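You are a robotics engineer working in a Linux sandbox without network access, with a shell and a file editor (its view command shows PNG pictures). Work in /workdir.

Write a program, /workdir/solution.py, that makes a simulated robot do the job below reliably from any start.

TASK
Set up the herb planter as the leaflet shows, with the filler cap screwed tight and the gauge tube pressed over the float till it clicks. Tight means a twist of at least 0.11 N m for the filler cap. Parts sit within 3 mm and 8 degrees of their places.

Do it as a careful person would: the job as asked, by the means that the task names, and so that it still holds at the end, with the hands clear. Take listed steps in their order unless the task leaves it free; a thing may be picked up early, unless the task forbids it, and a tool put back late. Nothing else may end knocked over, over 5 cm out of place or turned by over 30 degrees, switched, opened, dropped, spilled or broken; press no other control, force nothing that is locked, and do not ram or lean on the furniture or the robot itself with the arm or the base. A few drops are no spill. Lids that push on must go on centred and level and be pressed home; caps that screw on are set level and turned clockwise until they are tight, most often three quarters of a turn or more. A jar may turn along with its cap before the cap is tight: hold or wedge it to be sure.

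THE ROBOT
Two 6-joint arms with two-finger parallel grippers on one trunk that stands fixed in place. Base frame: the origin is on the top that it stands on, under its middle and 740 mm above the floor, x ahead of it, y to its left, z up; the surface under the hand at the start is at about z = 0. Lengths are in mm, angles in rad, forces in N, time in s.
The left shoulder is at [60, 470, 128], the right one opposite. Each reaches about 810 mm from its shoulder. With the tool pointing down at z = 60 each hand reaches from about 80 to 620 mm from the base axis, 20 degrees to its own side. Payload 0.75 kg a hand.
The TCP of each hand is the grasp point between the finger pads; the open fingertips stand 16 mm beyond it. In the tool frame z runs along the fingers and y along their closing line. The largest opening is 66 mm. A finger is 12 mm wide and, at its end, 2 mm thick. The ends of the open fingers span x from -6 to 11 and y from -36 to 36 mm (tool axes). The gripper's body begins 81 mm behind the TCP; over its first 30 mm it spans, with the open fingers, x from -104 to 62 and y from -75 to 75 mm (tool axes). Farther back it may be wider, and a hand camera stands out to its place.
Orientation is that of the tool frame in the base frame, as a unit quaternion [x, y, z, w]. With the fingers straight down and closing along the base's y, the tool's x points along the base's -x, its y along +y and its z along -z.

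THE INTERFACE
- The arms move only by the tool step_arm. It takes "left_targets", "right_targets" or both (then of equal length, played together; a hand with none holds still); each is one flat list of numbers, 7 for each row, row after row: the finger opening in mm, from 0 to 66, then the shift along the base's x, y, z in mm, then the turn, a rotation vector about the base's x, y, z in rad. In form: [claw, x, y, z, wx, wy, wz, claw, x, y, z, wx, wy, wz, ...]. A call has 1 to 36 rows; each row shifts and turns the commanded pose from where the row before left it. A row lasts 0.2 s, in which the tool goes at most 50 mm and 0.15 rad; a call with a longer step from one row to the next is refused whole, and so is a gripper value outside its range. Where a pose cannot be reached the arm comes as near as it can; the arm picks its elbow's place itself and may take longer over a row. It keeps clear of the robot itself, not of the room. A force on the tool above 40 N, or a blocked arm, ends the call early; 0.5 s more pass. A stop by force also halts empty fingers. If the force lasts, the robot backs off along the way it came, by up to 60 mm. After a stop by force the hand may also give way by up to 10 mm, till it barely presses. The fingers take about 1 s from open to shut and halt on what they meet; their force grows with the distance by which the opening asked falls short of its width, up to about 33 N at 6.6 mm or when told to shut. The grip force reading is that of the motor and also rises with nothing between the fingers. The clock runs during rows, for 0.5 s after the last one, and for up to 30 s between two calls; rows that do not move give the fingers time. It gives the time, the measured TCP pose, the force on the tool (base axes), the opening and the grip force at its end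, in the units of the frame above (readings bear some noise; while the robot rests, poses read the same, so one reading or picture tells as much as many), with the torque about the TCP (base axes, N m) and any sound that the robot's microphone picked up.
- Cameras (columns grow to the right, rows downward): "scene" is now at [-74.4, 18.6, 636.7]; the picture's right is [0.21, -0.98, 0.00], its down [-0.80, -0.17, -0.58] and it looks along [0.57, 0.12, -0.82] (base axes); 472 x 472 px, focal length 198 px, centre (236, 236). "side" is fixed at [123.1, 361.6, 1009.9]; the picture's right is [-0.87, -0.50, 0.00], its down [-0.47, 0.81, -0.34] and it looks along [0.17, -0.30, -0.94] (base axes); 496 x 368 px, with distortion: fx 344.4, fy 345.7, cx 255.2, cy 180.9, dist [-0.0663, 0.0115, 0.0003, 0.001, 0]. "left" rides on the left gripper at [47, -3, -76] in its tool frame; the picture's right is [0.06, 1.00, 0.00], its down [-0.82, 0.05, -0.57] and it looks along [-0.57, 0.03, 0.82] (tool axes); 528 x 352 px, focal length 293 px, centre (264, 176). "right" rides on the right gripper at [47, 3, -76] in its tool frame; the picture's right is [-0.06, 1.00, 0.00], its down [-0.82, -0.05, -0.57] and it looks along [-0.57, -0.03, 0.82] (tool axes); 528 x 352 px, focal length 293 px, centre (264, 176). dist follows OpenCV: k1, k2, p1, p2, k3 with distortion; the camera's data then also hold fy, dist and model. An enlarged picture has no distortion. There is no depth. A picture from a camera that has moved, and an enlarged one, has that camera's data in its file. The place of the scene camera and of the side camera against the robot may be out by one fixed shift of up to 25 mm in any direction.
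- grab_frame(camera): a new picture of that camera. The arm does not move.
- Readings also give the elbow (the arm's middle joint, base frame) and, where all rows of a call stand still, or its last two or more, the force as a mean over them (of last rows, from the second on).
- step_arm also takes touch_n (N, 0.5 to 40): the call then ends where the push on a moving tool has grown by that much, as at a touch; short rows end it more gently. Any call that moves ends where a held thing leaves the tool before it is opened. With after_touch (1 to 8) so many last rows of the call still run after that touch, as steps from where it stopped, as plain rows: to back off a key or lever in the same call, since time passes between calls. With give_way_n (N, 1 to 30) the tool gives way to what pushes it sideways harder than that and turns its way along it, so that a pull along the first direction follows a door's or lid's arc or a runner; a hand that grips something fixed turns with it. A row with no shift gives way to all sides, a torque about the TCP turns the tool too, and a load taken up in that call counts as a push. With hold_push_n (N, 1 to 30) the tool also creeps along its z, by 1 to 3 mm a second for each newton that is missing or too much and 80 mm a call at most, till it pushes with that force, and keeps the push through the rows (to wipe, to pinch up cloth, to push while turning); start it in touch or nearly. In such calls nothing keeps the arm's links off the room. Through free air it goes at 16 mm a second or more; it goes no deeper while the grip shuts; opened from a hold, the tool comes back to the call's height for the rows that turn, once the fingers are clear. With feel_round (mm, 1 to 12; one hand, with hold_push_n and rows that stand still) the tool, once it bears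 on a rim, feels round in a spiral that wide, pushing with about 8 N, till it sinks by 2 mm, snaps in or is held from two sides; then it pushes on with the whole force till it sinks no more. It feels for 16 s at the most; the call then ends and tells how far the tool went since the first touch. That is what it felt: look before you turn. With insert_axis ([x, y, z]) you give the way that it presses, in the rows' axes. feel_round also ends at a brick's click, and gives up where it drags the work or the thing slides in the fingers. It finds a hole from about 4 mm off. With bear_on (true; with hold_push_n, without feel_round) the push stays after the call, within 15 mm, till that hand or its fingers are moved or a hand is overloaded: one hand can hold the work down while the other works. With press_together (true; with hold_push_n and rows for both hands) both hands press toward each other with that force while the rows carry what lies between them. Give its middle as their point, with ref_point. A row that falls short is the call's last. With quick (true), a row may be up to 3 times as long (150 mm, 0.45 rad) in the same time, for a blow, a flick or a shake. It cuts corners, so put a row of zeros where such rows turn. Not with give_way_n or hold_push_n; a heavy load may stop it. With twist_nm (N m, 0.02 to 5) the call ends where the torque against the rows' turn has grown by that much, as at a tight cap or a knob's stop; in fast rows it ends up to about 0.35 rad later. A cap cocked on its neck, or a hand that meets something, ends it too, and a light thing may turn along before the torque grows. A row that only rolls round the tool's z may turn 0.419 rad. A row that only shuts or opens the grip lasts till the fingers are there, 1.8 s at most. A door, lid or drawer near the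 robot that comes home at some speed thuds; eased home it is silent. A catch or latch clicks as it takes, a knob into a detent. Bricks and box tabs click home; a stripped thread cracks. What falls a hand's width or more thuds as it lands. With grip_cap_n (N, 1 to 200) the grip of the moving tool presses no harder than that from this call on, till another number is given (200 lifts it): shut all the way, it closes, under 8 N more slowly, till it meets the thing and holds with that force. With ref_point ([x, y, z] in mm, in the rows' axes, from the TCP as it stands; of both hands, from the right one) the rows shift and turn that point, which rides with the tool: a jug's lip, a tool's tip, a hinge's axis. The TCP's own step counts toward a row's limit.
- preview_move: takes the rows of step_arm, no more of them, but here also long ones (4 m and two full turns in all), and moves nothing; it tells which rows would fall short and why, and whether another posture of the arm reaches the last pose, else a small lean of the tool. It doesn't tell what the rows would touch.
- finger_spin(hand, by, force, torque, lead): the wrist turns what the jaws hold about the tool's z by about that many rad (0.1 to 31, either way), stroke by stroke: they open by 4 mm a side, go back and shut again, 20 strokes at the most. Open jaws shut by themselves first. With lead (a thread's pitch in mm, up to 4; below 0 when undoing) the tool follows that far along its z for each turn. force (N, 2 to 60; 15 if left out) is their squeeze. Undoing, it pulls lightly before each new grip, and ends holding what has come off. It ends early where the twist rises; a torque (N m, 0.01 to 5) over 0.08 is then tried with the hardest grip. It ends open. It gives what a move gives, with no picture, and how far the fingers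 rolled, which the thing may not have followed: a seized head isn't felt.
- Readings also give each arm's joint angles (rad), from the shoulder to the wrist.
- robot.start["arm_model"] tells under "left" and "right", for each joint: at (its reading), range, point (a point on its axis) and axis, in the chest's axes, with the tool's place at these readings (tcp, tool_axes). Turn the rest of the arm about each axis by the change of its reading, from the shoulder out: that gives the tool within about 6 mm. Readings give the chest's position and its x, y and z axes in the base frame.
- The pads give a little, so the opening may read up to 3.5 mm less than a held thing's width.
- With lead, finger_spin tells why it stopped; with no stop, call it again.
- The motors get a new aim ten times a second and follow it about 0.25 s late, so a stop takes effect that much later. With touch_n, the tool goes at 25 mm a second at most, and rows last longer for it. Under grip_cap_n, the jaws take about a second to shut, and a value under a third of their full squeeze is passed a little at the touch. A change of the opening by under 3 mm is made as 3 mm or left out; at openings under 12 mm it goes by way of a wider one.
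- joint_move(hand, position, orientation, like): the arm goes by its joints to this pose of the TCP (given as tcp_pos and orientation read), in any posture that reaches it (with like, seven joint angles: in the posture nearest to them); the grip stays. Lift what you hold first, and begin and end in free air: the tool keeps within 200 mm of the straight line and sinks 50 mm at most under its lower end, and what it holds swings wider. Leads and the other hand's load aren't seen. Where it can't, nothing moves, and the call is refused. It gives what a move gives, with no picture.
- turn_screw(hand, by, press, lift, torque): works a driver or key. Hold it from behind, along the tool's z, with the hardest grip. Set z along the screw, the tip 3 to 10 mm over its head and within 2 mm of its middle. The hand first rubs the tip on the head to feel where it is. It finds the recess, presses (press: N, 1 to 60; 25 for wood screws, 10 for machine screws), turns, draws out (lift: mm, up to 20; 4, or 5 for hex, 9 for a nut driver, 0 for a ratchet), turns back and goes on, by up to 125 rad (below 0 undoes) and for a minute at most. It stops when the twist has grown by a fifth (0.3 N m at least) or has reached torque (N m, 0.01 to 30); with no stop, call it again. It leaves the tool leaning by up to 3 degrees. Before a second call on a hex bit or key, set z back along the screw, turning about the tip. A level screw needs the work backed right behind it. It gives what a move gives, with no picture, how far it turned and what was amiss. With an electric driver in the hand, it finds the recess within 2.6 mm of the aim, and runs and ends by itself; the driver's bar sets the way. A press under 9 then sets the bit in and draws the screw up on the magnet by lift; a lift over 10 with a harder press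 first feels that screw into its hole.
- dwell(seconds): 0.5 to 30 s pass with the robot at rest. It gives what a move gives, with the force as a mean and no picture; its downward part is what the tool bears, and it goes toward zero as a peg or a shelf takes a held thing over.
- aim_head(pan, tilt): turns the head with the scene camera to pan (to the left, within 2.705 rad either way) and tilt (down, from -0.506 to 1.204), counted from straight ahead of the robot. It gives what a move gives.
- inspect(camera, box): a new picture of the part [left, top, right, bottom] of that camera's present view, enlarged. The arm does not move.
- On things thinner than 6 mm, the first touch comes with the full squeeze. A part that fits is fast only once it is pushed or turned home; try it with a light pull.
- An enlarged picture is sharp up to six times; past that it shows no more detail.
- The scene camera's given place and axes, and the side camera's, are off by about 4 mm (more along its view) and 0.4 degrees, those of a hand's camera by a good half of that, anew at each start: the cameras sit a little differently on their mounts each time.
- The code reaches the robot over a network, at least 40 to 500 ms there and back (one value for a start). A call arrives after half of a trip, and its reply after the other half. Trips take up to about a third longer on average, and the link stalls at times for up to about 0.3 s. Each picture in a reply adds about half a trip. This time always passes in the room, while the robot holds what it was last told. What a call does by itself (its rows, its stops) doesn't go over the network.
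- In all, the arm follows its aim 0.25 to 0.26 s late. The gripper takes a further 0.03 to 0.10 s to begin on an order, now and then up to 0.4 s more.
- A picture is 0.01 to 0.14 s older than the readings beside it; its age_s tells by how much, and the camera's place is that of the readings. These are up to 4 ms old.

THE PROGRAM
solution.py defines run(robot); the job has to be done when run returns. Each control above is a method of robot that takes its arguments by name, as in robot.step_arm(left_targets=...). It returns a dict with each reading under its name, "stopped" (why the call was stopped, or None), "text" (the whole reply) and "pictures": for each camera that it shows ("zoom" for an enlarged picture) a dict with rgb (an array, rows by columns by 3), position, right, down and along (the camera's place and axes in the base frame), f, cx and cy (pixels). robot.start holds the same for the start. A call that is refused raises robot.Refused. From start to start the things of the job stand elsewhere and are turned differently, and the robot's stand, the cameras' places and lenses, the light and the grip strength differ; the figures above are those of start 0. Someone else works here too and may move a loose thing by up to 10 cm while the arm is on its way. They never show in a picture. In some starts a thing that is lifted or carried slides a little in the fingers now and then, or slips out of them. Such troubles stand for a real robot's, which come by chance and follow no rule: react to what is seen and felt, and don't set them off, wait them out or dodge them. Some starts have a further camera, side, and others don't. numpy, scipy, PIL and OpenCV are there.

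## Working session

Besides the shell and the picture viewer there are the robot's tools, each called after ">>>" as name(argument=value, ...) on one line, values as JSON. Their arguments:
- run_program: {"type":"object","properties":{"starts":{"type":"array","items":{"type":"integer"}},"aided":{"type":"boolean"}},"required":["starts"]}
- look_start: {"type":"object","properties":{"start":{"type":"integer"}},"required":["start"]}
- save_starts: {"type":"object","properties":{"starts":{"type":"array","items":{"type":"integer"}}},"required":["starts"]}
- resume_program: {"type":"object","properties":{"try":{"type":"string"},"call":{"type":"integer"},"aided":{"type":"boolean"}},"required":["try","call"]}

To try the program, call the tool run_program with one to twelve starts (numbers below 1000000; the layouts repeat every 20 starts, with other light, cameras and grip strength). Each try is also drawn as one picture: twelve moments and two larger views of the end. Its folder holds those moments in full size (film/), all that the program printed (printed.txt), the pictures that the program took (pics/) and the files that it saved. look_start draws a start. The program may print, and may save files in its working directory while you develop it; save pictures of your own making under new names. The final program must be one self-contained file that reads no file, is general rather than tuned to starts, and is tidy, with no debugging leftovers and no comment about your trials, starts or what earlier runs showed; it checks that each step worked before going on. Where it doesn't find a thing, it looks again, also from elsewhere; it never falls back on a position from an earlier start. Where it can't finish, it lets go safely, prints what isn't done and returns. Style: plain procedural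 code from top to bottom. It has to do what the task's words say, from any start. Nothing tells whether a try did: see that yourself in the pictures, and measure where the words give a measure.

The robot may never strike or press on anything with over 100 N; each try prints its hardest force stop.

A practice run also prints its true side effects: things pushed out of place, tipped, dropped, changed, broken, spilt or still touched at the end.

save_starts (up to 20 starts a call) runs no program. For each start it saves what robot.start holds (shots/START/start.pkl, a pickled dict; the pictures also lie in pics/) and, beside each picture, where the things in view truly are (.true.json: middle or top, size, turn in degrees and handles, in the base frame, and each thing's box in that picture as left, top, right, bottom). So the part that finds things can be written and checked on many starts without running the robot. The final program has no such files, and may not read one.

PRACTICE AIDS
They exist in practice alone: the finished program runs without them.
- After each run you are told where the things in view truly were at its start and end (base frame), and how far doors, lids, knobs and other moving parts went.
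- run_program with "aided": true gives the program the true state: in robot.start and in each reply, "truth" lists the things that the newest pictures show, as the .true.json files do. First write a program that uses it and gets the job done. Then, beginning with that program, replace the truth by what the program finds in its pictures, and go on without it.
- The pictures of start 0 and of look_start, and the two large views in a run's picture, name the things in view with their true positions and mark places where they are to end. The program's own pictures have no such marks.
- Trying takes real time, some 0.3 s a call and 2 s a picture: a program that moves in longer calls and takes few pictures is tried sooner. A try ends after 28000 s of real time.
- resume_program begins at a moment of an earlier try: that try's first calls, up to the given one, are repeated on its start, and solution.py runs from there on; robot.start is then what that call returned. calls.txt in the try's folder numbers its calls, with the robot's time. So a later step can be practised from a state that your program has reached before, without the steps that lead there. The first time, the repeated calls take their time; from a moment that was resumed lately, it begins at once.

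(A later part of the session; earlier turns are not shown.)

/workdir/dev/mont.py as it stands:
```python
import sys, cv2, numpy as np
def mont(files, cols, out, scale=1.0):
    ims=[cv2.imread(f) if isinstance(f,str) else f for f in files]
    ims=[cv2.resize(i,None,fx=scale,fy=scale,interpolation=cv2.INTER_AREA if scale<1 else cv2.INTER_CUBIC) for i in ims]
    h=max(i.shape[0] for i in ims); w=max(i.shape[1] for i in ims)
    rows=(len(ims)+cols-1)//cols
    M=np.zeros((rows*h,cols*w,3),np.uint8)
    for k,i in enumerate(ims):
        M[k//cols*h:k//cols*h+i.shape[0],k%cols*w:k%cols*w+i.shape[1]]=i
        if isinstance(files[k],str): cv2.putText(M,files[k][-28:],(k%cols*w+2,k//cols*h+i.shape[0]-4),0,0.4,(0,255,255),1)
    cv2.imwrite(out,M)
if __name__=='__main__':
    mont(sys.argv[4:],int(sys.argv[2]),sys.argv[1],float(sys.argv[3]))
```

View /workdir/runs/023_start171/film.png

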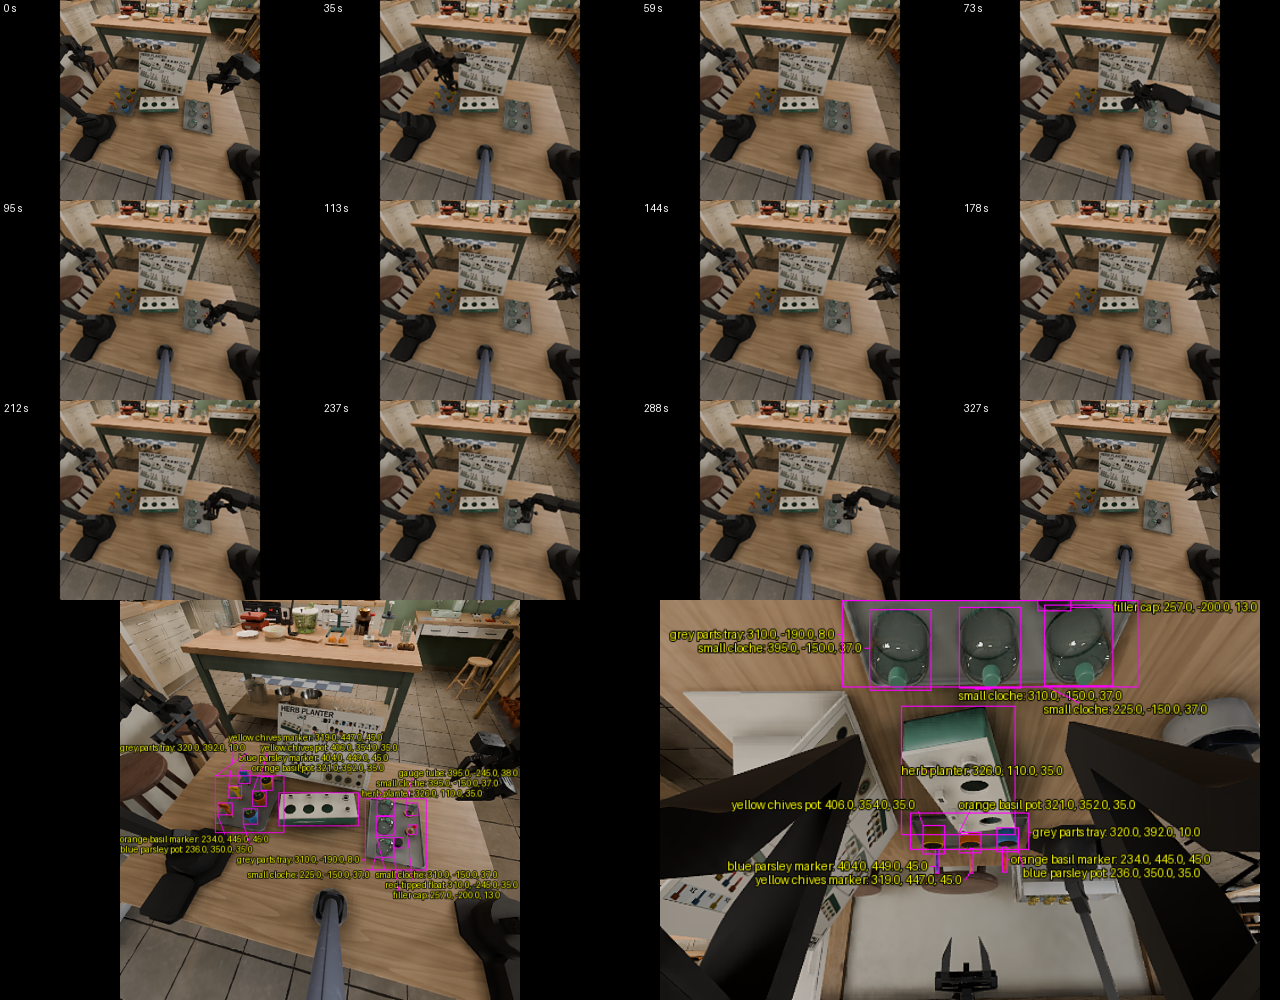

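```bash
cd /workdir && cat dev/tools.py dev/show.py dev/pic.py dev/res.py; ls ds; find runs -name pics | head; grep -n "yellow" runs/023_start162/trace.txt | tail -40 | cut -c1-250
```

```text
import os; os.environ['OMP_NUM_THREADS']=os.environ['OPENBLAS_NUM_THREADS']='1'
import sys,pickle,json,glob,re; sys.path.insert(0,'/workdir/dev')
import numpy as np, cv2
import core; from core import *
from mont import mont
if os.path.exists('/tmp/m.png'): os.remove('/tmp/m.png')
np.set_printoptions(precision=2,suppress=True,linewidth=200)
class Fake:
    def __init__(s,start): s.start=start
def mkview(pic,cam): return dict(pic,camera=cam,cues={})
def draw(world,view,items,scale=2,gain=1.3):
    im=cv2.resize(np.clip(view['rgb'][:,:,::-1]*gain,0,255).astype('u1'),None,fx=scale,fy=scale,interpolation=cv2.INTER_CUBIC)
    for thing,frame in items:
        tr=outline(view,thing,frame,screens_for(world,view['camera'],thing))
        if not tr: continue
        off,st,_,sc=edges_near(world,view,tr,frame,.8); good=(st>.35)&(np.abs(off)<1.5*sc+.3)
        for u,g in zip(pixels(view,apply(frame,np.vstack([t[1] for t in tr]))),good):
            cv2.circle(im,tuple(int(v) for v in((u+.5)*scale-.5)*16),int(10*scale),(0,255,0) if g else (255,0,255),-1,cv2.LINE_AA,4)
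    return im
def shapefit(make,G,obs,its=6,sd=3.):
    """obs: dicts(world,view,thing,frame,prior,arg,screens); make(G,arg)->pieces"""
    K=list(G); G0=dict(G)
    for o in obs: o.setdefault('f0',o['frame'])
    for it in range(its):
        H=np.eye(len(K))/sd**2; b=H@np.array([G0[k]-G[k] for k in K]); cache={}; sup=[]; groups={}
        for o in obs:
            a=o.get('arg')
            if a not in cache: cache[a]=[make(G,a)]+[make({**G,k:G[k]+.02},a) for k in K]
            th=dict(o['thing'],pieces=cache[a][0]); F=o['frame']; v=o['view']
            tr=outline(v,th,F,o['screens'])
            if not tr: continue
            P=np.vstack([t[1] for t in tr]); N=np.vstack([t[2] for t in tr]); eye=inverse(F)[:3,3]
            full=[np.vstack([piece_outline(p,F,eye)[0] for p in ps if p['cue']]) for ps in cache[a]]
            idx=np.argmin(length(P[:,None]-full[0]),1); u=pixels(v,apply(F,P))
            Jg=np.array([((pixels(v,apply(F,f[idx]))-u)*N).sum(1)/.02 for f in full[1:]]).T
            reach=[2.5,2,1.5,1.2,.8][min(it,4)]
            off,st,rates,sc=edges_near(o['world'],v,tr,F,reach); sg=sc
            w=np.clip(2*st-.6,0,1)/(1+(off/(sg*reach*2))**2)**2/sg**2*(np.abs(Jg).max(1)<4*v['f']/apply(F,P)[:,2])
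            Jc=np.c_[rates[:,:6],Jg]; A=Jc.T@(Jc*w[:,None]); y=Jc.T@(w*off); sup.append(np.mean((st>.35)&(np.abs(off)<1.5*sg))); o['sup']=sup[-1]
            g=o.get('group',id(o))
            if g not in groups:
                S=np.linalg.inv(o['prior']); A[:6,:6]+=S; y[:6]-=S@gap(F,o['f0']); groups[g]=[[o],A,y]
            else: groups[g][0].append(o); groups[g][1]+=A; groups[g][2]+=y
        for _,A,y in groups.values():
            X=A[6:,:6]@np.linalg.inv(A[:6,:6]); H+=A[6:,6:]-X@A[:6,6:]; b+=y[6:]-X@y[:6]
        x=np.linalg.solve(H,b)
        for os_,A,y in groups.values():
            F=nudged(os_[0]['frame'],np.linalg.solve(A[:6,:6],y[:6]-A[:6,6:]@x))
            for o in os_: o['frame']=F
        for k,d in zip(K,x): G[k]+=d
    s=np.sqrt(np.diag(np.linalg.inv(H)))
    print(len(sup),'support',np.round(np.mean(sup),2),' '.join(f'{k}={G[k]:.2f}({e:.2f})' for k,e in zip(K,s)))
    return G
def loadpic(path):
    j=json.load(open(path.replace('.png','.json'))); j['rgb']=cv2.imread(path)[:,:,::-1].copy(); return j
def truths(s):
    out={}
    for f in glob.glob(f'/workdir/shots/{s}/pics/*.true.json'):
        T=json.load(open(f)); T=T['things'] if isinstance(T,dict) else T
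        for t in T: out[(t['name'],*t['centre'])]=t
    return list(out.values())
def errs(w,T):
    out=[]
    for n,t in w['things'].items():
        if t['pose'] is None: out.append(n+' MISSING'); continue
        c=[x for x in T if x['name'].endswith(t['kind']) and (n.split()[0] not in COLOURS or n.split()[0] in x['name'])]
        if c:
            m=middle_of(w,t); x=min(c,key=lambda x:length(m-x['centre'])); out.append('%s %s'%(n,'%.0f,%.0f,%.1f'%(*(m-x['centre'])[:2],thing_pose(w,t)[2,3])))
    return '; '.join(out)
def overlay(w,v,scale=1,gain=1.3):
    return draw(w,v,[(t,seen_from(w,v['camera'],t,w['state'])[0]) for t in w['things'].values() if t['pose'] is not None],scale,gain)
class End(BaseException): pass
class Replay:
    class Refused(Exception): pass
    def __init__(s,d):
        D=pickle.load(open(d+'/log.pkl','rb')); s.start,s.log,s.d,s.n=D['start'],D['log'],d,0
        s.files=[f for f in sorted(glob.glob(d+'/pics/*.png'),key=lambda f:int(f.split('/')[-1].split('_')[0])) if '/000_' not in f]; s.truth={}; s.skips=0
    def __getattr__(s,name):
        def call(**k):
            if s.n<len(s.log) and name=='step_arm' and s.log[s.n][0]!=name and s.skips<40:
                s.skips+=1; return dict(s.world['reply'],stopped=None)
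            while s.n<len(s.log) and name!='step_arm' and s.log[s.n][0]=='step_arm' and s.skips<40:
                s.skips+=1; take_readings(s.world,s.log[s.n][2]); s.n+=1
            if s.n>=len(s.log) or s.log[s.n][0]!=name: raise End(f'diverged at {s.n} {name} of {len(s.log)}')
            r=s.log[s.n][2]; s.n+=1
            if isinstance(r,str): raise s.Refused(r)
            r=dict(r,pictures={c:dict(p,file=s.files[0],rgb=cv2.imread(s.files.pop(0))[:,:,::-1].copy()) for c,p in r['pictures'].items()})
            if r.get('truth'): s.truth=r['truth']
            return r
        return call
def replay(d,src=None,quiet=False,rng=(0,1e9),stop=None):
    """re-runs a try's program on its log; returns ns, world, records (one per see)"""
    import copy
    code=open(src or d+'/solution.py').read().split('# ---- dev only: logging')[0]; ns={}; exec(code,ns); R=Replay(d); recs=[]; W=[]; R.log=R.log[:stop]
    on=lambda: not quiet and rng[0]<=R.n<=rng[1]
    ofit,osee,onew=ns['fit_near'],ns['see'],ns['new_world']; fits=[]; last=[None]
    def new_world(r): W.append(onew(r)); R.world=W[0]; return W[0]
    def fit_near(*a,**k): fits.append(ofit(*a,**k)); return fits[-1]
    def see(w,v,t,*a,**k):
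        fits.clear(); c=v['camera']; pre=dict(state=w['state'].copy(),cov=w['cov'].copy() if 'hold' in t else None,slack=(a+(k.get('slack',0),))[0]); f0=ns['seen_from'](w,c,t,w['state'])[0]; ok=osee(w,v,t,*a,**k); f1=ns['seen_from'](w,c,t,w['state'])[0]
        snap=dict(w,state=w['state'].copy(),cov=None,white=dict(w['white']),things={n:dict(x) for n,x in w['things'].items()},arms={n:dict(x) for n,x in w['arms'].items()})
        recs.append(dict(n=R.n,world=snap,view=dict(v,cues={}),thing=dict(t),frame=f1,before=f0,ok=ok,fit=fits[-1] if fits else None,truth=R.truth,pre=pre))
        if on() and (any(fits) or t['on'] or 'zoom' in v['file']):
            if last[0]!=v['file']: print('\n%d %s:'%(R.n,c),end=''); last[0]=v['file']
            print(' %s%s %s %.1fmm |'%('' if ok else 'NO ',t['name'].replace(' marker','M').replace(' pot','P'),'/'.join('-' if f is None else '%.2f s%.0f'%(f['support'],f.get('surprise',-1)) for f in fits),length(f1[:3,3]-f0[:3,3])),end='')
            if 'hold' in t and ('zoom' in v['file'] or t['on']):
                c=[x for x in R.truth if x['name'].endswith(t['kind'])]; m=ns['middle_of'](w,t); P=ns['thing_pose'](w,t); print(' z%.1f l%.1f'%(P[2,3],np.degrees(lean(P))),end='')
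                loc=apply(inverse(ns['thing_pose'](w,w['things']['planter'])),P[:3,3])
                if abs(loc[0])<150 and abs(loc[1])<60: print(' at',loc[:2].round(1),end='')
                if c: x=min(c,key=lambda x:length(m-x['centre'])); print(' err',(m-x['centre']).round(1),'tilt',x.get('tilt'),end='')
        return ok
    ns.update(new_world=new_world,fit_near=fit_near,see=see,print=lambda *a,**k: on() and print('\n%d>>'%R.n,*a,end=''))
    try: ns['run'](R)
    except End as e: print('\nEND',e)
    if not quiet or R.skips: print('\nskips',R.skips)
    return ns,W[0],recs
def recpic(r,scale=1,gain=1.3,key='frame'):
    im=draw(r['world'],r['view'],[(r['thing'],r[key])],scale,gain); r['view']['cues'].clear()
    cv2.putText(im,'%d %s %s'%(r['n'],r['view']['camera'],r['ok']),(3,15),0,.5,(0,255,255),1); return im

def rundir(d): return d if d.startswith('runs') else '/workdir/runs/%03d_start%s'%(int(d.split('_')[0]),d.split('_')[1])
def load_ds(names,kinds=None):
    out=[]
    for n in names:
        for r in pickle.load(open(f'/workdir/ds/{n}.pkl','rb')):
            if kinds and r['thing']['kind'] not in kinds: continue
            r['run']=n; out.append(r)
    return out
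_sh={}
def fresh(r):
    """world, view, thing of a record, with the current shapes"""
    w=dict(r['world'],state=r['pre']['state'].copy(),cov=r['pre']['cov'].copy()); w['things']={}
    for n,t in r['world']['things'].items():
        if n not in _sh: _sh[n]=shape(t['kind'],n.split()[0])
        w['things'][n]=dict(t,**KINDS[t['kind']],pieces=_sh[n])
    v=dict(r['view'],cues={},rgb=cv2.imread(r['view']['file'])[:,:,::-1].copy())
    return w,v,w['things'][r['thing']['name']]
"""show.py cols scale call.. : overlays from the last rp.py"""
from tools import *
import os
recs=pickle.load(open('/tmp/last.pkl','rb')); ims=[]
for a in sys.argv[3:]:
    rs=[r for r in recs if r['n']==int(a.rstrip('r'))]; r=rs[-1]
    im=draw(r['world'],r['view'],[] if a[-1]=='r' else [(x['thing'],x['frame']) for x in rs],float(sys.argv[2]),1.3); r['view']['cues'].clear()
    cv2.putText(im,'%s %s'%(a,r['view']['camera']),(3,15),0,.5,(0,255,255),1); ims.append(im)
mont(ims,int(sys.argv[1]),'/tmp/m.png')
"""pic.py cols scale RUN:call.. raw pictures"""
from tools import *
ims=[]
for a in sys.argv[3:]:
    d,n=a.split(':'); d=rundir(d); R=Replay(d); k=sum(len(r['pictures']) for _,_,r in R.log[:int(n)-1] if not isinstance(r,str))
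    im=cv2.resize(cv2.imread(R.files[k]),None,fx=float(sys.argv[2]),fy=float(sys.argv[2]),interpolation=cv2.INTER_CUBIC); cv2.putText(im,a,(3,15),0,.5,(0,255,255),1); ims.append(im)
mont(ims,int(sys.argv[1]),'/tmp/m.png')
"""res.py RUN CALL tail.py : solution.py = core + world as of that call + tail (defines go(world)) + log"""
from tools import *
import base64,zlib,subprocess
d,n,tail=sys.argv[1],int(sys.argv[2]),sys.argv[3]; f=f'/workdir/ds/w_{d}_{n}.pkl'
if not os.path.exists(f):
    ns,w,_=replay(rundir(d),quiet=True,stop=n)
    w=dict(w,robot=None,reply=None,lens={c:{k:v for k,v in p.items() if k!='rgb'}|dict(shape=p['rgb'].shape) for c,p in w['lens'].items()})
    w['things']={k:{a:b for a,b in t.items() if a!='pieces' and a not in KINDS[t['kind']]} for k,t in w['things'].items()}
    w['arms']={k:{a:b for a,b in t.items() if a not in('pieces','shaped')} for k,t in w['arms'].items()}
    pickle.dump(w,open(f,'wb'))
blob=base64.b64encode(zlib.compress(open(f,'rb').read())).decode()
open('/tmp/load.py','w').write(f'''
import pickle,zlib,base64
def new_world(robot):
    w=pickle.loads(zlib.decompress(base64.b64decode("{blob}"))); w["robot"]=robot
    for p in w["lens"].values(): p["rgb"]=np.zeros(p["shape"])
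    for n,t in w["things"].items(): t.setdefault("fast",False); t.setdefault("turned",0.); t.update(KINDS[t["kind"]],pieces=shape(t["kind"],n.split()[0]))
    take_readings(w,robot.start)
    for a in w["arms"].values(): let_be(a)
    return w
def run(robot):
    np.set_printoptions(precision=1,suppress=True,linewidth=200)
    go(new_world(robot))
''')
subprocess.run(['dev/build.sh','/tmp/load.py',tail,'dev/log.py'],cwd='/workdir')
13_14.pkl
13_18.pkl
14_16.pkl
14_17.pkl
14_6.pkl
14_9.pkl
18_111.pkl
18_112.pkl
f_13_18.pkl
f_13_3.pkl
f_14_0.pkl
f_14_1.pkl
f_14_14.pkl
f_14_16.pkl
f_14_17.pkl
f_14_19.pkl
f_14_2.pkl
f_14_4.pkl
f_14_5.pkl
f_14_6.pkl
f_14_7.pkl
f_14_9.pkl
f_18_100.pkl
f_18_101.pkl
f_18_103.pkl
f_18_105.pkl
f_18_107.pkl
f_18_108.pkl
f_18_110.pkl
f_18_111.pkl
f_18_112.pkl
f_18_113.pkl
f_18_115.pkl
f_18_118.pkl
p_19_102.pkl
p_19_104.pkl
p_19_106.pkl
p_19_108.pkl
p_19_109.pkl
p_19_112.pkl
p_19_113.pkl
p_19_114.pkl
p_19_116.pkl
p_19_117.pkl
p_19_119.pkl
p_19_120.pkl
p_21_121.pkl
p_21_125.pkl
p_21_127.pkl
p_21_133.pkl
p_21_135.pkl
p_21_139.pkl
w_14_9_532.pkl
162:253 l: pl 0.96 s0 0.4 | NO yellowP  0.0 |
163:254 r: pl 0.96 s1 0.0 | NO yellowP 0.07 s-1 0.0 |
166:258 >> yellow pot: no grip brings it to its place
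167:258 ## search yellow pot
169:260 s: pl 0.98 s1 0.0 | NO yellowP  0.0 |
170:261 l: pl 0.97 s1 0.7 | NO yellowP  0.0 |
171:262 r: pl 0.96 s1 0.0 | NO yellowP 0.08 s-1 0.0 |
174:266 >> yellow pot: no grip brings it to its place
175:266 ## search yellow pot
177:268 s: pl 0.98 s1 0.0 | NO yellowP  0.0 |
178:269 l: pl 0.97 s1 0.7 | NO yellowP  0.0 |
179:270 r: pl 0.96 s0 0.0 | NO yellowP 0.09 s-1 0.0 |
182:274 >> yellow pot: no grip brings it to its place
183:274 ## search yellow pot
185:276 s: pl 0.98 s1 0.0 | NO yellowP  0.0 |
186:277 l: pl 0.95 s1 0.5 | NO yellowP  0.0 |
187:278 r: pl 0.96 s0 0.0 | NO yellowP 0.09 s-1 0.0 |
190:282 >> yellow pot: no grip brings it to its place
191:282 ## search yellow pot
193:284 s: pl 0.98 s1 0.0 | NO yellowP  0.0 |
194:285 l: pl 0.97 s1 0.6 | NO yellowP  0.0 |
195:286 r: pl 0.97 s1 0.0 | NO yellowP 0.08 s-1 0.0 |
198:290 >> yellow pot: no grip brings it to its place
199:290 ## search yellow pot
201:292 s: pl 0.98 s1 0.0 | NO yellowP  0.0 |
202:293 l: pl 0.95 s1 0.3 | NO yellowP  0.0 |
203:294 r: pl 0.96 s1 0.0 | NO yellowP 0.07 s-1 0.0 |
206:298 >> yellow pot: no grip brings it to its place
207:298 ## search yellow pot
209:300 s: pl 0.98 s1 0.0 | NO yellowP  0.0 |
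210:301 l: pl 0.96 s1 0.6 | NO yellowP  0.0 |
211:302 r: pl 0.96 s1 0.0 | NO yellowP 0.06 s-1 0.0 |
214:306 >> yellow pot: no grip brings it to its place
215:306 ## search yellow pot
217:308 s: pl 0.98 s1 0.0 | NO yellowP  0.0 |
218:309 l: pl 0.96 s0 0.5 | NO yellowP  0.0 |
219:310 r: pl 0.96 s1 0.0 | NO yellowP 0.08 s-1 0.0 |
222:314 >> yellow pot: no grip brings it to its place
223:314 >> the yellow pot does not get into its place
224:314 >> Not done: yellow pot, orange marker, blue marker, yellow marker, cloche 1, cloche 2, cloche 3, float, tube
```

>>> run_program(starts=[162,171,172,173,174,175,176,177,178,179,180,181], aided=true)

```text
start 162: the program ran to its end; ended at 991 s after 785 calls; force stops 0; side effects: none; picture: runs/024_start162/film.png
truly, at the start (base frame, mm): herb planter middle [363.0, 149.0, 35.0], turned 163.0 degrees; orange basil pot middle [364.0, 344.0, 35.0], turned -93.0 degrees; orange basil marker middle [284.0, 444.0, 45.0], turned -93.0 degrees; small cloche middle [467.0, -176.0, 37.0], turned -91.0 degrees; blue parsley pot middle [279.0, 349.0, 35.0], turned -93.0 degrees; blue parsley marker middle [453.0, 435.0, 45.0], turned -93.0 degrees; small cloche middle [382.0, -174.0, 37.0], turned -91.0 degrees; yellow chives pot middle [448.0, 340.0, 35.0], turned -93.0 degrees; yellow chives marker middle [369.0, 439.0, 45.0], turned -93.0 degrees; small cloche middle [297.0, -172.0, 37.0], turned -91.0 degrees; red-tipped float middle [380.0, -269.0, 35.0], turned -91.0 degrees; gauge tube middle [465.0, -271.0, 38.0], turned -91.0 degrees; filler cap middle [295.0, -267.0, 13.0], turned -91.0 degrees; grey parts tray middle [381.0, -214.0, 8.0], turned -91.0 degrees; planter leaflet middle [630.0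, 100.0, 133.0], turned -90.0 degrees; grey parts tray middle [366.0, 384.0, 10.0], turned -93.0 degrees
truly, at the end (base frame, mm): herb planter middle [367.0, 157.0, 35.0], turned 159.0 degrees; orange basil pot middle [471.0, 135.0, 52.0], turned -116.0 degrees; orange basil marker middle [452.0, 85.0, 96.0], turned -21.0 degrees; small cloche middle [471.0, 136.0, 88.0], turned -13.0 degrees; blue parsley pot middle [405.0, 160.0, 52.0], turned -121.0 degrees; blue parsley marker middle [387.0, 110.0, 96.0], turned 159.0 degrees; small cloche middle [405.0, 160.0, 88.0], turned -17.0 degrees; yellow chives pot middle [341.0, 185.0, 52.0], turned -101.0 degrees; yellow chives marker middle [322.0, 135.0, 96.0], turned -21.0 degrees; small cloche middle [341.0, 186.0, 88.0], turned -37.0 degrees; red-tipped float middle [254.0, 170.0, 74.0], turned -20.0 degrees; gauge tube middle [254.0, 169.0, 89.0], turned -8.0 degrees; filler cap middle [274.0, 221.0, 65.0], turned 13.0 degrees; grey parts tray middle [381.0, -214.0, 8.0], turned -91.0 degrees; grey parts tray middle [364.0, 385.0, 10.0], turned -93.0 degrees
cap: it is not where it was

start 171: the program ran to its end; ended at 331 s after 169 calls; force stops 0; side effects: none; picture: runs/024_start171/film.png
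truly, at the start (base frame, mm): herb planter middle [326.0, 110.0, 35.0], turned -76.0 degrees; orange basil pot middle [321.0, 352.0, 35.0], turned -89.0 degrees; orange basil marker middle [234.0, 445.0, 45.0], turned -89.0 degrees; small cloche middle [395.0, -150.0, 37.0], turned -90.0 degrees; blue parsley pot middle [236.0, 350.0, 35.0], turned -89.0 degrees; blue parsley marker middle [404.0, 449.0, 45.0], turned -89.0 degrees; small cloche middle [310.0, -150.0, 37.0], turned -90.0 degrees; yellow chives pot middle [406.0, 354.0, 35.0], turned -89.0 degrees; yellow chives marker middle [319.0, 447.0, 45.0], turned -89.0 degrees; small cloche middle [225.0, -150.0, 37.0], turned -90.0 degrees; red-tipped float middle [310.0, -245.0, 35.0], turned -90.0 degrees; gauge tube middle [395.0, -245.0, 38.0], turned -90.0 degrees; filler cap middle [225.0, -245.0, 13.0], turned -90.0 degrees; grey parts tray middle [310.0, -190.0, 8.0], turned -90.0 degrees; grey parts tray middle [320.0, 392.0, 10.0], turned -89.0 degrees; planter leaflet middle [575.0, 133.0, 133.0], turned -92.0 degrees
truly, at the end (base frame, mm): herb planter middle [326.0, 110.0, 35.0], turned -76.0 degrees; orange basil pot middle [321.0, 352.0, 35.0], turned -89.0 degrees; orange basil marker middle [234.0, 445.0, 45.0], turned -89.0 degrees; small cloche middle [395.0, -150.0, 37.0], turned -90.0 degrees; blue parsley pot middle [236.0, 350.0, 35.0], turned -89.0 degrees; blue parsley marker middle [404.0, 449.0, 45.0], turned -89.0 degrees; small cloche middle [310.0, -150.0, 37.0], turned -90.0 degrees; yellow chives pot middle [406.0, 354.0, 35.0], turned -89.0 degrees; yellow chives marker middle [319.0, 447.0, 45.0], turned -89.0 degrees; small cloche middle [225.0, -150.0, 37.0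], turned -90.0 degrees; red-tipped float middle [310.0, -245.0, 35.0], turned -90.0 degrees; gauge tube middle [395.0, -245.0, 38.0], turned -90.0 degrees; filler cap middle [225.0, -245.0, 13.0], turned -90.0 degrees; grey parts tray middle [310.0, -190.0, 8.0], turned -90.0 degrees; grey parts tray middle [320.0, 392.0, 10.0], turned -89.0 degrees
cap: it is not where it was
cap: it is not where it was
cap: it is not where it was
cap: it is not where it was
cap: it is not where it was
cap: it is not where it was
cap: it is not where it was
cap: it is not where it was
cap: it is not where it was
cap: it is not where it was
the cap does not get into its place
Not done: cap, orange pot, blue pot, yellow pot, orange marker, blue marker, yellow marker, cloche 1, cloche 2, cloche 3, float, tube

start 172: the program ran to its end; ended at 933 s after 648 calls; force stops 0; side effects: none; picture: runs/024_start172/film.png
truly, at the start (base frame, mm): herb planter middle [334.0, 60.0, 35.0], turned -79.0 degrees; orange basil pot middle [314.0, 312.0, 35.0], turned -84.0 degrees; orange basil marker middle [220.0, 398.0, 45.0], turned -84.0 degrees; small cloche middle [420.0, -227.0, 37.0], turned -92.0 degrees; blue parsley pot middle [229.0, 304.0, 35.0], turned -84.0 degrees; blue parsley marker middle [389.0, 415.0, 45.0], turned -84.0 degrees; small cloche middle [335.0, -225.0, 37.0], turned -92.0 degrees; yellow chives pot middle [399.0, 320.0, 35.0], turned -84.0 degrees; yellow chives marker middle [305.0, 407.0, 45.0], turned -84.0 degrees; small cloche middle [250.0, -222.0, 37.0], turned -92.0 degrees; red-tipped float middle [332.0, -320.0, 35.0], turned -92.0 degrees; gauge tube middle [417.0, -322.0, 38.0], turned -92.0 degrees; filler cap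 middle [247.0, -317.0, 13.0], turned -92.0 degrees; grey parts tray middle [334.0, -265.0, 8.0], turned -92.0 degrees; planter leaflet middle [569.0, 79.0, 133.0], turned -92.0 degrees; grey parts tray middle [310.0, 352.0, 10.0], turned -84.0 degrees
truly, at the end (base frame, mm): herb planter middle [328.0, 59.0, 35.0], turned -81.0 degrees; orange basil pot middle [297.0, 160.0, 52.0], turned -87.0 degrees; orange basil marker middle [349.0, 168.0, 96.0], turned -81.0 degrees; small cloche middle [298.0, 160.0, 88.0], turned -21.0 degrees; blue parsley pot middle [307.0, 92.0, 52.0], turned -76.0 degrees; blue parsley marker middle [357.0, 99.0, 96.0], turned -81.0 degrees; small cloche middle [317.0, 22.0, 88.0], turned -68.0 degrees; yellow chives pot middle [317.0, 22.0, 52.0], turned -82.0 degrees; yellow chives marker middle [370.0, 30.0, 96.0], turned -81.0 degrees; small cloche middle [308.0, 92.0, 88.0], turned -40.0 degrees; red-tipped float middle [373.0, -45.0, 74.0], turned -74.0 degrees; gauge tube middle [373.0, -45.0, 89.0], turned -52.0 degrees; filler cap middle [319.0, -54.0, 65.0], turned -149.0 degrees; grey parts tray middle [334.0, -265.0, 8.0], turned -92.0 degrees; grey parts tray middle [309.0, 352.0, 10.0], turned -84.0 degrees

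start 173: the program ran to its end; ended at 933 s after 722 calls; force stops 0; side effects: none; picture: runs/024_start173/film.png
truly, at the start (base frame, mm): herb planter middle [345.0, 120.0, 35.0], turned 10.0 degrees; orange basil pot middle [370.0, 335.0, 35.0], turned -92.0 degrees; orange basil marker middle [287.0, 432.0, 45.0], turned -92.0 degrees; small cloche middle [451.0, -217.0, 37.0], turned -84.0 degrees; blue parsley pot middle [285.0, 337.0, 35.0], turned -92.0 degrees; blue parsley marker middle [457.0, 428.0, 45.0], turned -92.0 degrees; small cloche middle [366.0, -225.0, 37.0], turned -84.0 degrees; yellow chives pot middle [455.0, 333.0, 35.0], turned -92.0 degrees; yellow chives marker middle [372.0, 430.0, 45.0], turned -92.0 degrees; small cloche middle [281.0, -234.0, 37.0], turned -84.0 degrees; red-tipped float middle [375.0, -320.0, 35.0], turned -84.0 degrees; gauge tube middle [460.0, -311.0, 38.0], turned -84.0 degrees; filler cap middle [291.0, -328.0, 13.0], turned -84.0 degrees; grey parts tray middle [371.0, 375.0, 10.0], turned -92.0 degrees; grey parts tray middle [370.0, -265.0, 8.0], turned -84.0 degrees
truly, at the end (base frame, mm): herb planter middle [345.0, 125.0, 35.0], turned 12.0 degrees; orange basil pot middle [246.0, 87.0, 52.0], turned -104.0 degrees; orange basil marker middle [235.0, 139.0, 96.0], turned 12.0 degrees; small cloche middle [315.0, 102.0, 88.0], turned -28.0 degrees; blue parsley pot middle [315.0, 102.0, 52.0], turned -78.0 degrees; blue parsley marker middle [303.0, 154.0, 96.0], turned 13.0 degrees; small cloche middle [245.0, 87.0, 88.0], turned -91.0 degrees; yellow chives pot middle [383.0, 117.0, 52.0], turned -75.0 degrees; yellow chives marker middle [372.0, 169.0, 96.0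], turned 13.0 degrees; small cloche middle [384.0, 118.0, 88.0], turned -38.0 degrees; red-tipped float middle [446.0, 177.0, 74.0], turned 33.0 degrees; gauge tube middle [446.0, 177.0, 89.0], turned -4.0 degrees; filler cap middle [458.0, 123.0, 65.0], turned 13.0 degrees; grey parts tray middle [370.0, -265.0, 8.0], turned -84.0 degrees; grey parts tray middle [370.0, 375.0, 10.0], turned -91.0 degrees

start 174: the program ran to its end; ended at 1127 s after 739 calls; force stops 0; side effects: none; picture: runs/024_start174/film.png
truly, at the start (base frame, mm): herb planter middle [322.0, 120.0, 35.0], turned -4.0 degrees; orange basil pot middle [367.0, 350.0, 35.0], turned -89.0 degrees; orange basil marker middle [281.0, 444.0, 45.0], turned -89.0 degrees; small cloche middle [448.0, -188.0, 37.0], turned -87.0 degrees; blue parsley pot middle [282.0, 349.0, 35.0], turned -89.0 degrees; blue parsley marker middle [451.0, 446.0, 45.0], turned -89.0 degrees; small cloche middle [363.0, -193.0, 37.0], turned -87.0 degrees; yellow chives pot middle [452.0, 351.0, 35.0], turned -89.0 degrees; yellow chives marker middle [366.0, 445.0, 45.0], turned -89.0 degrees; small cloche middle [278.0, -198.0, 37.0], turned -87.0 degrees; red-tipped float middle [369.0, -288.0, 35.0], turned -87.0 degrees; gauge tube middle [453.0, -283.0, 38.0], turned -87.0 degrees; filler cap middle [284.0, -293.0, 13.0], turned -87.0 degrees; grey parts tray middle [365.0, -233.0, 8.0], turned -87.0 degrees; grey parts tray middle [366.0, 390.0, 10.0], turned -89.0 degrees
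truly, at the end (base frame, mm): herb planter middle [326.0, 130.0, 35.0], turned 0.0 degrees; orange basil pot middle [220.0, 113.0, 52.0], turned -102.0 degrees; orange basil marker middle [221.0, 167.0, 96.0], turned 0.0 degrees; small cloche middle [361.0, 114.0, 88.0], turned -16.0 degrees; blue parsley pot middle [291.0, 114.0, 52.0], turned -84.0 degrees; blue parsley marker middle [291.0, 167.0, 96.0], turned 0.0 degrees; small cloche middle [292.0, 113.0, 88.0], turned -41.0 degrees; yellow chives pot middle [361.0, 114.0, 52.0], turned -97.0 degrees; yellow chives marker middle [361.0, 167.0, 96.0], turned 0.0 degrees; small cloche middle [220.0, 112.0, 88.0], turned -13.0 degrees; red-tipped float middle [435.0, 160.0, 74.0], turned 5.0 degrees; gauge tube middle [436.0, 159.0, 89.0], turned -19.0 degrees; filler cap middle [436.0, 104.0, 65.0], turned 13.0 degrees; grey parts tray middle [365.0, -233.0, 8.0], turned -87.0 degrees; grey parts tray middle [366.0, 390.0, 10.0], turned -89.0 degrees

start 175: the program ran to its end; ended at 1061 s after 773 calls; force stops 0; side effects: none; picture: runs/024_start175/film.png
truly, at the start (base frame, mm): herb planter middle [349.0, 167.0, 35.0], turned 180.0 degrees; orange basil pot middle [373.0, 362.0, 35.0], turned -87.0 degrees; orange basil marker middle [283.0, 452.0, 45.0], turned -87.0 degrees; small cloche middle [447.0, -160.0, 37.0], turned -88.0 degrees; blue parsley pot middle [288.0, 357.0, 35.0], turned -87.0 degrees; blue parsley marker middle [453.0, 460.0, 45.0], turned -87.0 degrees; small cloche middle [363.0, -163.0, 37.0], turned -88.0 degrees; yellow chives pot middle [458.0, 366.0, 35.0], turned -87.0 degrees; yellow chives marker middle [368.0, 456.0, 45.0], turned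 -87.0 degrees; small cloche middle [278.0, -166.0, 37.0], turned -88.0 degrees; red-tipped float middle [366.0, -258.0, 35.0], turned -88.0 degrees; gauge tube middle [451.0, -255.0, 38.0], turned -88.0 degrees; filler cap middle [281.0, -261.0, 13.0], turned -88.0 degrees; grey parts tray middle [364.0, -203.0, 8.0], turned -88.0 degrees; planter leaflet middle [625.0, 71.0, 133.0], turned -92.0 degrees; grey parts tray middle [371.0, 401.0, 10.0], turned -87.0 degrees
truly, at the end (base frame, mm): herb planter middle [350.0, 172.0, 35.0], turned 177.0 degrees; orange basil pot middle [456.0, 184.0, 52.0], turned -93.0 degrees; orange basil marker middle [453.0, 130.0, 96.0], turned -3.0 degrees; small cloche middle [317.0, 191.0, 88.0], turned -17.0 degrees; blue parsley pot middle [385.0, 187.0, 52.0], turned -85.0 degrees; blue parsley marker middle [384.0, 133.0, 96.0], turned -3.0 degrees; small cloche middle [386.0, 187.0, 88.0], turned -33.0 degrees; yellow chives pot middle [316.0, 190.0, 52.0], turned -85.0 degrees; yellow chives marker middle [314.0, 136.0, 96.0], turned -3.0 degrees; small cloche middle [455.0, 184.0, 88.0], turned -7.0 degrees; red-tipped float middle [239.0, 148.0, 74.0], turned -34.0 degrees; gauge tube middle [239.0, 148.0, 89.0], turned -34.0 degrees; filler cap middle [241.0, 203.0, 65.0], turned -5.0 degrees; grey parts tray middle [364.0, -203.0, 8.0], turned -88.0 degrees; grey parts tray middle [369.0, 401.0, 10.0], turned -87.0 degrees; planter leaflet middle [625.0, 71.0, 133.0], turned -92.0 degrees
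cloche 1: it is not where it was

start 176: the program ran to its end; ended at 854 s after 692 calls; force stops 0; side effects: none; picture: runs/024_start176/film.png
truly, at the start (base frame, mm): herb planter middle [370.0, 99.0, 35.0], turned -177.0 degrees; orange basil pot middle [356.0, 376.0, 35.0], turned -97.0 degrees; orange basil marker middle [283.0, 480.0, 45.0], turned -97.0 degrees; small cloche middle [466.0, -161.0, 37.0], turned -88.0 degrees; blue parsley pot middle [272.0, 386.0, 35.0], turned -97.0 degrees; blue parsley marker middle [452.0, 461.0, 45.0], turned -97.0 degrees; small cloche middle [381.0, -164.0, 37.0], turned -88.0 degrees; yellow chives pot middle [441.0, 366.0, 35.0], turned -97.0 degrees; yellow chives marker middle [367.0, 470.0, 45.0], turned -97.0 degrees; small cloche middle [296.0, -167.0, 37.0], turned -88.0 degrees; red-tipped float middle [384.0, -259.0, 35.0], turned -88.0 degrees; gauge tube middle [469.0, -256.0, 38.0], turned -88.0 degrees; filler cap middle [300.0, -261.0, 13.0], turned -88.0 degrees; grey parts tray middle [361.0, 416.0, 10.0], turned -97.0 degrees; grey parts tray middle [383.0, -204.0, 8.0], turned -88.0 degrees
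truly, at the end (base frame, mm): herb planter middle [370.0, 104.0, 35.0], turned -179.0 degrees; orange basil pot middle [475.0, 123.0, 52.0], turned -80.0 degrees; orange basil marker middle [476.0, 69.0, 96.0], turned -179.0 degrees; small cloche middle [406.0, 120.0, 88.0], turned -14.0 degrees; blue parsley pot middle [406.0, 120.0, 52.0], turned -79.0 degrees; blue parsley marker middle [406.0, 67.0, 96.0], turned -179.0 degrees; small cloche middle [475.0, 123.0, 88.0], turned -29.0 degrees; yellow chives pot middle [335.0, 120.0, 52.0], turned -94.0 degrees; yellow chives marker middle [336.0, 66.0, 96.0], turned -179.0 degrees; small cloche middle [335.0, 120.0, 88.0], turned -53.0 degrees; red-tipped float middle [260.0, 73.0, 74.0], turned -90.0 degrees; gauge tube middle [261.0, 73.0, 89.0], turned -89.0 degrees; filler cap middle [260.0, 128.0, 65.0], turned 23.0 degrees; grey parts tray middle [360.0, 416.0, 10.0], turned -96.0 degrees; grey parts tray middle [382.0, -204.0, 8.0], turned -88.0 degrees

start 177: the program ran to its end; ended at 1138 s after 683 calls; force stops 0; side effects: none; picture: runs/024_start177/film.png
truly, at the start (base frame, mm): herb planter middle [378.0, 80.0, 35.0], turned -102.0 degrees; orange basil pot middle [324.0, 371.0, 35.0], turned -87.0 degrees; orange basil marker middle [234.0, 460.0, 45.0], turned -87.0 degrees; small cloche middle [400.0, -157.0, 37.0], turned -89.0 degrees; blue parsley pot middle [239.0, 365.0, 35.0], turned -87.0 degrees; blue parsley marker middle [403.0, 470.0, 45.0], turned -87.0 degrees; small cloche middle [315.0, -159.0, 37.0], turned -89.0 degrees; yellow chives pot middle [409.0, 376.0, 35.0], turned -87.0 degrees; yellow chives marker middle [318.0, 465.0, 45.0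], turned -87.0 degrees; small cloche middle [230.0, -161.0, 37.0], turned -89.0 degrees; red-tipped float middle [317.0, -254.0, 35.0], turned -89.0 degrees; gauge tube middle [402.0, -252.0, 38.0], turned -89.0 degrees; filler cap middle [232.0, -256.0, 13.0], turned -89.0 degrees; grey parts tray middle [316.0, -199.0, 8.0], turned -89.0 degrees; planter leaflet middle [581.0, 86.0, 133.0], turned -91.0 degrees; grey parts tray middle [322.0, 410.0, 10.0], turned -87.0 degrees
truly, at the end (base frame, mm): herb planter middle [371.0, 83.0, 35.0], turned -104.0 degrees; orange basil pot middle [382.0, 188.0, 52.0], turned -91.0 degrees; orange basil marker middle [431.0, 176.0, 96.0], turned -104.0 degrees; small cloche middle [364.0, 122.0, 88.0], turned -23.0 degrees; blue parsley pot middle [364.0, 122.0, 52.0], turned -105.0 degrees; blue parsley marker middle [415.0, 108.0, 96.0], turned -104.0 degrees; small cloche middle [345.0, 54.0, 88.0], turned -40.0 degrees; yellow chives pot middle [346.0, 53.0, 52.0], turned -107.0 degrees; yellow chives marker middle [398.0, 40.0, 96.0], turned -103.0 degrees; small cloche middle [383.0, 188.0, 88.0], turned -48.0 degrees; red-tipped float middle [371.0, -31.0, 74.0], turned -92.0 degrees; gauge tube middle [371.0, -30.0, 89.0], turned -73.0 degrees; filler cap middle [318.0, -17.0, 65.0], turned -55.0 degrees; grey parts tray middle [321.0, 410.0, 10.0], turned -86.0 degrees; grey parts tray middle [316.0, -199.0, 8.0], turned -89.0 degrees

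start 178: the program ran to its end; ended at 950 s after 640 calls; force stops 0; side effects: none; picture: runs/024_start178/film.png
truly, at the start (base frame, mm): herb planter middle [332.0, -4.0, 35.0], turned -97.0 degrees; orange basil pot middle [321.0, 268.0, 35.0], turned -87.0 degrees; orange basil marker middle [232.0, 358.0, 45.0], turned -87.0 degrees; small cloche middle [414.0, -286.0, 37.0], turned -97.0 degrees; blue parsley pot middle [236.0, 263.0, 35.0], turned -87.0 degrees; blue parsley marker middle [401.0, 367.0, 45.0], turned -87.0 degrees; small cloche middle [330.0, -276.0, 37.0], turned -97.0 degrees; yellow chives pot middle [406.0, 272.0, 35.0], turned -87.0 degrees; yellow chives marker middle [316.0, 363.0, 45.0], turned -87.0 degrees; small cloche middle [245.0, -265.0, 37.0], turned -97.0 degrees; red-tipped float middle [318.0, -370.0, 35.0], turned -97.0 degrees; gauge tube middle [402.0, -380.0, 38.0], turned -97.0 degrees; filler cap middle [234.0, -359.0, 13.0], turned -97.0 degrees; grey parts tray middle [325.0, -315.0, 8.0], turned -97.0 degrees; grey parts tray middle [319.0, 308.0, 10.0], turned -87.0 degrees
truly, at the end (base frame, mm): herb planter middle [322.0, -4.0, 35.0], turned -101.0 degrees; orange basil pot middle [326.0, 103.0, 52.0], turned -100.0 degrees; orange basil marker middle [378.0, 92.0, 96.0], turned -100.0 degrees; small cloche middle [300.0, -36.0, 88.0], turned -56.0 degrees; blue parsley pot middle [313.0, 34.0, 52.0], turned -85.0 degrees; blue parsley marker middle [363.0, 24.0, 96.0], turned -101.0 degrees; small cloche middle [313.0, 34.0, 88.0], turned -67.0 degrees; yellow chives pot middle [300.0, -35.0, 52.0], turned -101.0 degrees; yellow chives marker middle [352.0, -45.0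, 96.0], turned -100.0 degrees; small cloche middle [326.0, 103.0, 88.0], turned -48.0 degrees; red-tipped float middle [330.0, -117.0, 74.0], turned -73.0 degrees; gauge tube middle [331.0, -117.0, 89.0], turned -65.0 degrees; filler cap middle [276.0, -107.0, 65.0], turned -120.0 degrees; grey parts tray middle [319.0, 307.0, 10.0], turned -87.0 degrees; grey parts tray middle [325.0, -315.0, 8.0], turned -97.0 degrees

start 179: the program ran to its end; ended at 1243 s after 767 calls; force stops 0; side effects: none; picture: runs/024_start179/film.png
truly, at the start (base frame, mm): herb planter middle [426.0, 95.0, 35.0], turned 80.0 degrees; orange basil pot middle [363.0, 372.0, 35.0], turned -95.0 degrees; orange basil marker middle [286.0, 473.0, 45.0], turned -95.0 degrees; small cloche middle [451.0, -156.0, 37.0], turned -91.0 degrees; blue parsley pot middle [278.0, 379.0, 35.0], turned -95.0 degrees; blue parsley marker middle [455.0, 459.0, 45.0], turned -95.0 degrees; small cloche middle [366.0, -154.0, 37.0], turned -91.0 degrees; yellow chives pot middle [447.0, 365.0, 35.0], turned -95.0 degrees; yellow chives marker middle [371.0, 466.0, 45.0], turned -95.0 degrees; small cloche middle [281.0, -153.0, 37.0], turned -91.0 degrees; red-tipped float middle [365.0, -249.0, 35.0], turned -91.0 degrees; gauge tube middle [450.0, -251.0, 38.0], turned -91.0 degrees; filler cap middle [280.0, -248.0, 13.0], turned -91.0 degrees; grey parts tray middle [366.0, -194.0, 8.0], turned -91.0 degrees; planter leaflet middle [627.0, 97.0, 133.0], turned -90.0 degrees; grey parts tray middle [366.0, 412.0, 10.0], turned -95.0 degrees
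truly, at the end (base frame, mm): herb planter middle [425.0, 95.0, 35.0], turned 81.0 degrees; orange basil pot middle [425.0, -11.0, 52.0], turned -43.0 degrees; orange basil marker middle [372.0, -2.0, 96.0], turned 81.0 degrees; small cloche middle [434.0, 58.0, 88.0], turned -38.0 degrees; blue parsley pot middle [434.0, 58.0, 52.0], turned -88.0 degrees; blue parsley marker middle [383.0, 67.0, 96.0], turned -99.0 degrees; small cloche middle [446.0, 127.0, 88.0], turned -26.0 degrees; yellow chives pot middle [446.0, 127.0, 52.0], turned -105.0 degrees; yellow chives marker middle [394.0, 136.0, 96.0], turned 81.0 degrees; small cloche middle [425.0, -11.0, 88.0], turned -130.0 degrees; red-tipped float middle [414.0, 209.0, 74.0], turned -25.0 degrees; gauge tube middle [415.0, 209.0, 89.0], turned -24.0 degrees; filler cap middle [469.0, 200.0, 65.0], turned 19.0 degrees; grey parts tray middle [366.0, 411.0, 10.0], turned -95.0 degrees; grey parts tray middle [366.0, -194.0, 8.0], turned -91.0 degrees
cloche 2: it is not where it was

start 180: the program ran to its end; ended at 938 s after 774 calls; force stops 0; side effects: none; picture: runs/024_start180/film.png
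truly, at the start (base frame, mm): herb planter middle [397.0, 97.0, 35.0], turned 109.0 degrees; orange basil pot middle [358.0, 384.0, 35.0], turned -90.0 degrees; orange basil marker middle [272.0, 478.0, 45.0], turned -90.0 degrees; small cloche middle [464.0, -181.0, 37.0], turned -98.0 degrees; blue parsley pot middle [273.0, 383.0, 35.0], turned -90.0 degrees; blue parsley marker middle [442.0, 480.0, 45.0], turned -90.0 degrees; small cloche middle [380.0, -169.0, 37.0], turned -98.0 degrees; yellow chives pot middle [443.0, 385.0, 35.0], turned -90.0 degrees; yellow chives marker middle [357.0, 479.0, 45.0], turned -90.0 degrees; small cloche middle [296.0, -157.0, 37.0], turned -98.0 degrees; red-tipped float middle [366.0, -263.0, 35.0], turned -98.0 degrees; gauge tube middle [450.0, -275.0, 38.0], turned -98.0 degrees; filler cap middle [282.0, -251.0, 13.0], turned -98.0 degrees; grey parts tray middle [374.0, -209.0, 8.0], turned -98.0 degrees; planter leaflet middle [629.0, 114.0, 133.0], turned -90.0 degrees
truly, at the end (base frame, mm): herb planter middle [398.0, 98.0, 35.0], turned 109.0 degrees; orange basil pot middle [448.0, 4.0, 52.0], turned -36.0 degrees; orange basil marker middle [396.0, -13.0, 96.0], turned 109.0 degrees; small cloche middle [424.0, 71.0, 88.0], turned -24.0 degrees; blue parsley pot middle [424.0, 70.0, 52.0], turned -76.0 degrees; blue parsley marker middle [374.0, 52.0, 96.0], turned -71.0 degrees; small cloche middle [448.0, 4.0, 88.0], turned -50.0 degrees; yellow chives pot middle [402.0, 136.0, 52.0], turned -74.0 degrees; yellow chives marker middle [352.0, 119.0, 96.0], turned 109.0 degrees; small cloche middle [402.0, 135.0, 88.0], turned -46.0 degrees; red-tipped float middle [334.0, 193.0, 74.0], turned 2.0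 degrees; gauge tube middle [335.0, 193.0, 89.0], turned 7.0 degrees; filler cap middle [387.0, 210.0, 65.0], turned 16.0 degrees; grey parts tray middle [356.0, 424.0, 10.0], turned -89.0 degrees; grey parts tray middle [374.0, -209.0, 8.0], turned -98.0 degrees

start 181: the program ran to its end; ended at 1303 s after 812 calls; force stops 0; side effects: none; picture: runs/024_start181/film.png
truly, at the start (base frame, mm): herb planter middle [370.0, 114.0, 35.0], turned -96.0 degrees; orange basil pot middle [368.0, 365.0, 35.0], turned -84.0 degrees; orange basil marker middle [273.0, 450.0, 45.0], turned -84.0 degrees; small cloche middle [458.0, -167.0, 37.0], turned -94.0 degrees; blue parsley pot middle [284.0, 356.0, 35.0], turned -84.0 degrees; blue parsley marker middle [442.0, 469.0, 45.0], turned -84.0 degrees; small cloche middle [373.0, -161.0, 37.0], turned -94.0 degrees; yellow chives pot middle [453.0, 374.0, 35.0], turned -84.0 degrees; yellow chives marker middle [358.0, 460.0, 45.0], turned -84.0 degrees; small cloche middle [289.0, -155.0, 37.0], turned -94.0 degrees; red-tipped float middle [367.0, -256.0, 35.0], turned -94.0 degrees; gauge tube middle [452.0, -261.0, 38.0], turned -94.0 degrees; filler cap middle [282.0, -250.0, 13.0], turned -94.0 degrees; grey parts tray middle [371.0, -201.0, 8.0], turned -94.0 degrees; planter leaflet middle [621.0, 96.0, 133.0], turned -90.0 degrees; grey parts tray middle [364.0, 405.0, 10.0], turned -84.0 degrees
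truly, at the end (base frame, mm): herb planter middle [368.0, 114.0, 35.0], turned -98.0 degrees; orange basil pot middle [366.0, 220.0, 52.0], turned -81.0 degrees; orange basil marker middle [420.0, 213.0, 96.0], turned -98.0 degrees; small cloche middle [346.0, 82.0, 88.0], turned -37.0 degrees; blue parsley pot middle [356.0, 151.0, 52.0], turned -97.0 degrees; blue parsley marker middle [409.0, 144.0, 96.0], turned -98.0 degrees; small cloche middle [366.0, 220.0, 88.0], turned -31.0 degrees; yellow chives pot middle [347.0, 82.0, 52.0], turned -100.0 degrees; yellow chives marker middle [400.0, 74.0, 96.0], turned -97.0 degrees; small cloche middle [356.0, 151.0, 88.0], turned -41.0 degrees; red-tipped float middle [382.0, 1.0, 74.0], turned -67.0 degrees; gauge tube middle [382.0, 1.0, 89.0], turned -74.0 degrees; filler cap middle [328.0, 9.0, 65.0], turned -12.0 degrees; grey parts tray middle [370.0, -201.0, 8.0], turned -94.0 degrees; grey parts tray middle [363.0, 405.0, 10.0], turned -84.0 degrees
cap: it sits askew in the fingers
```

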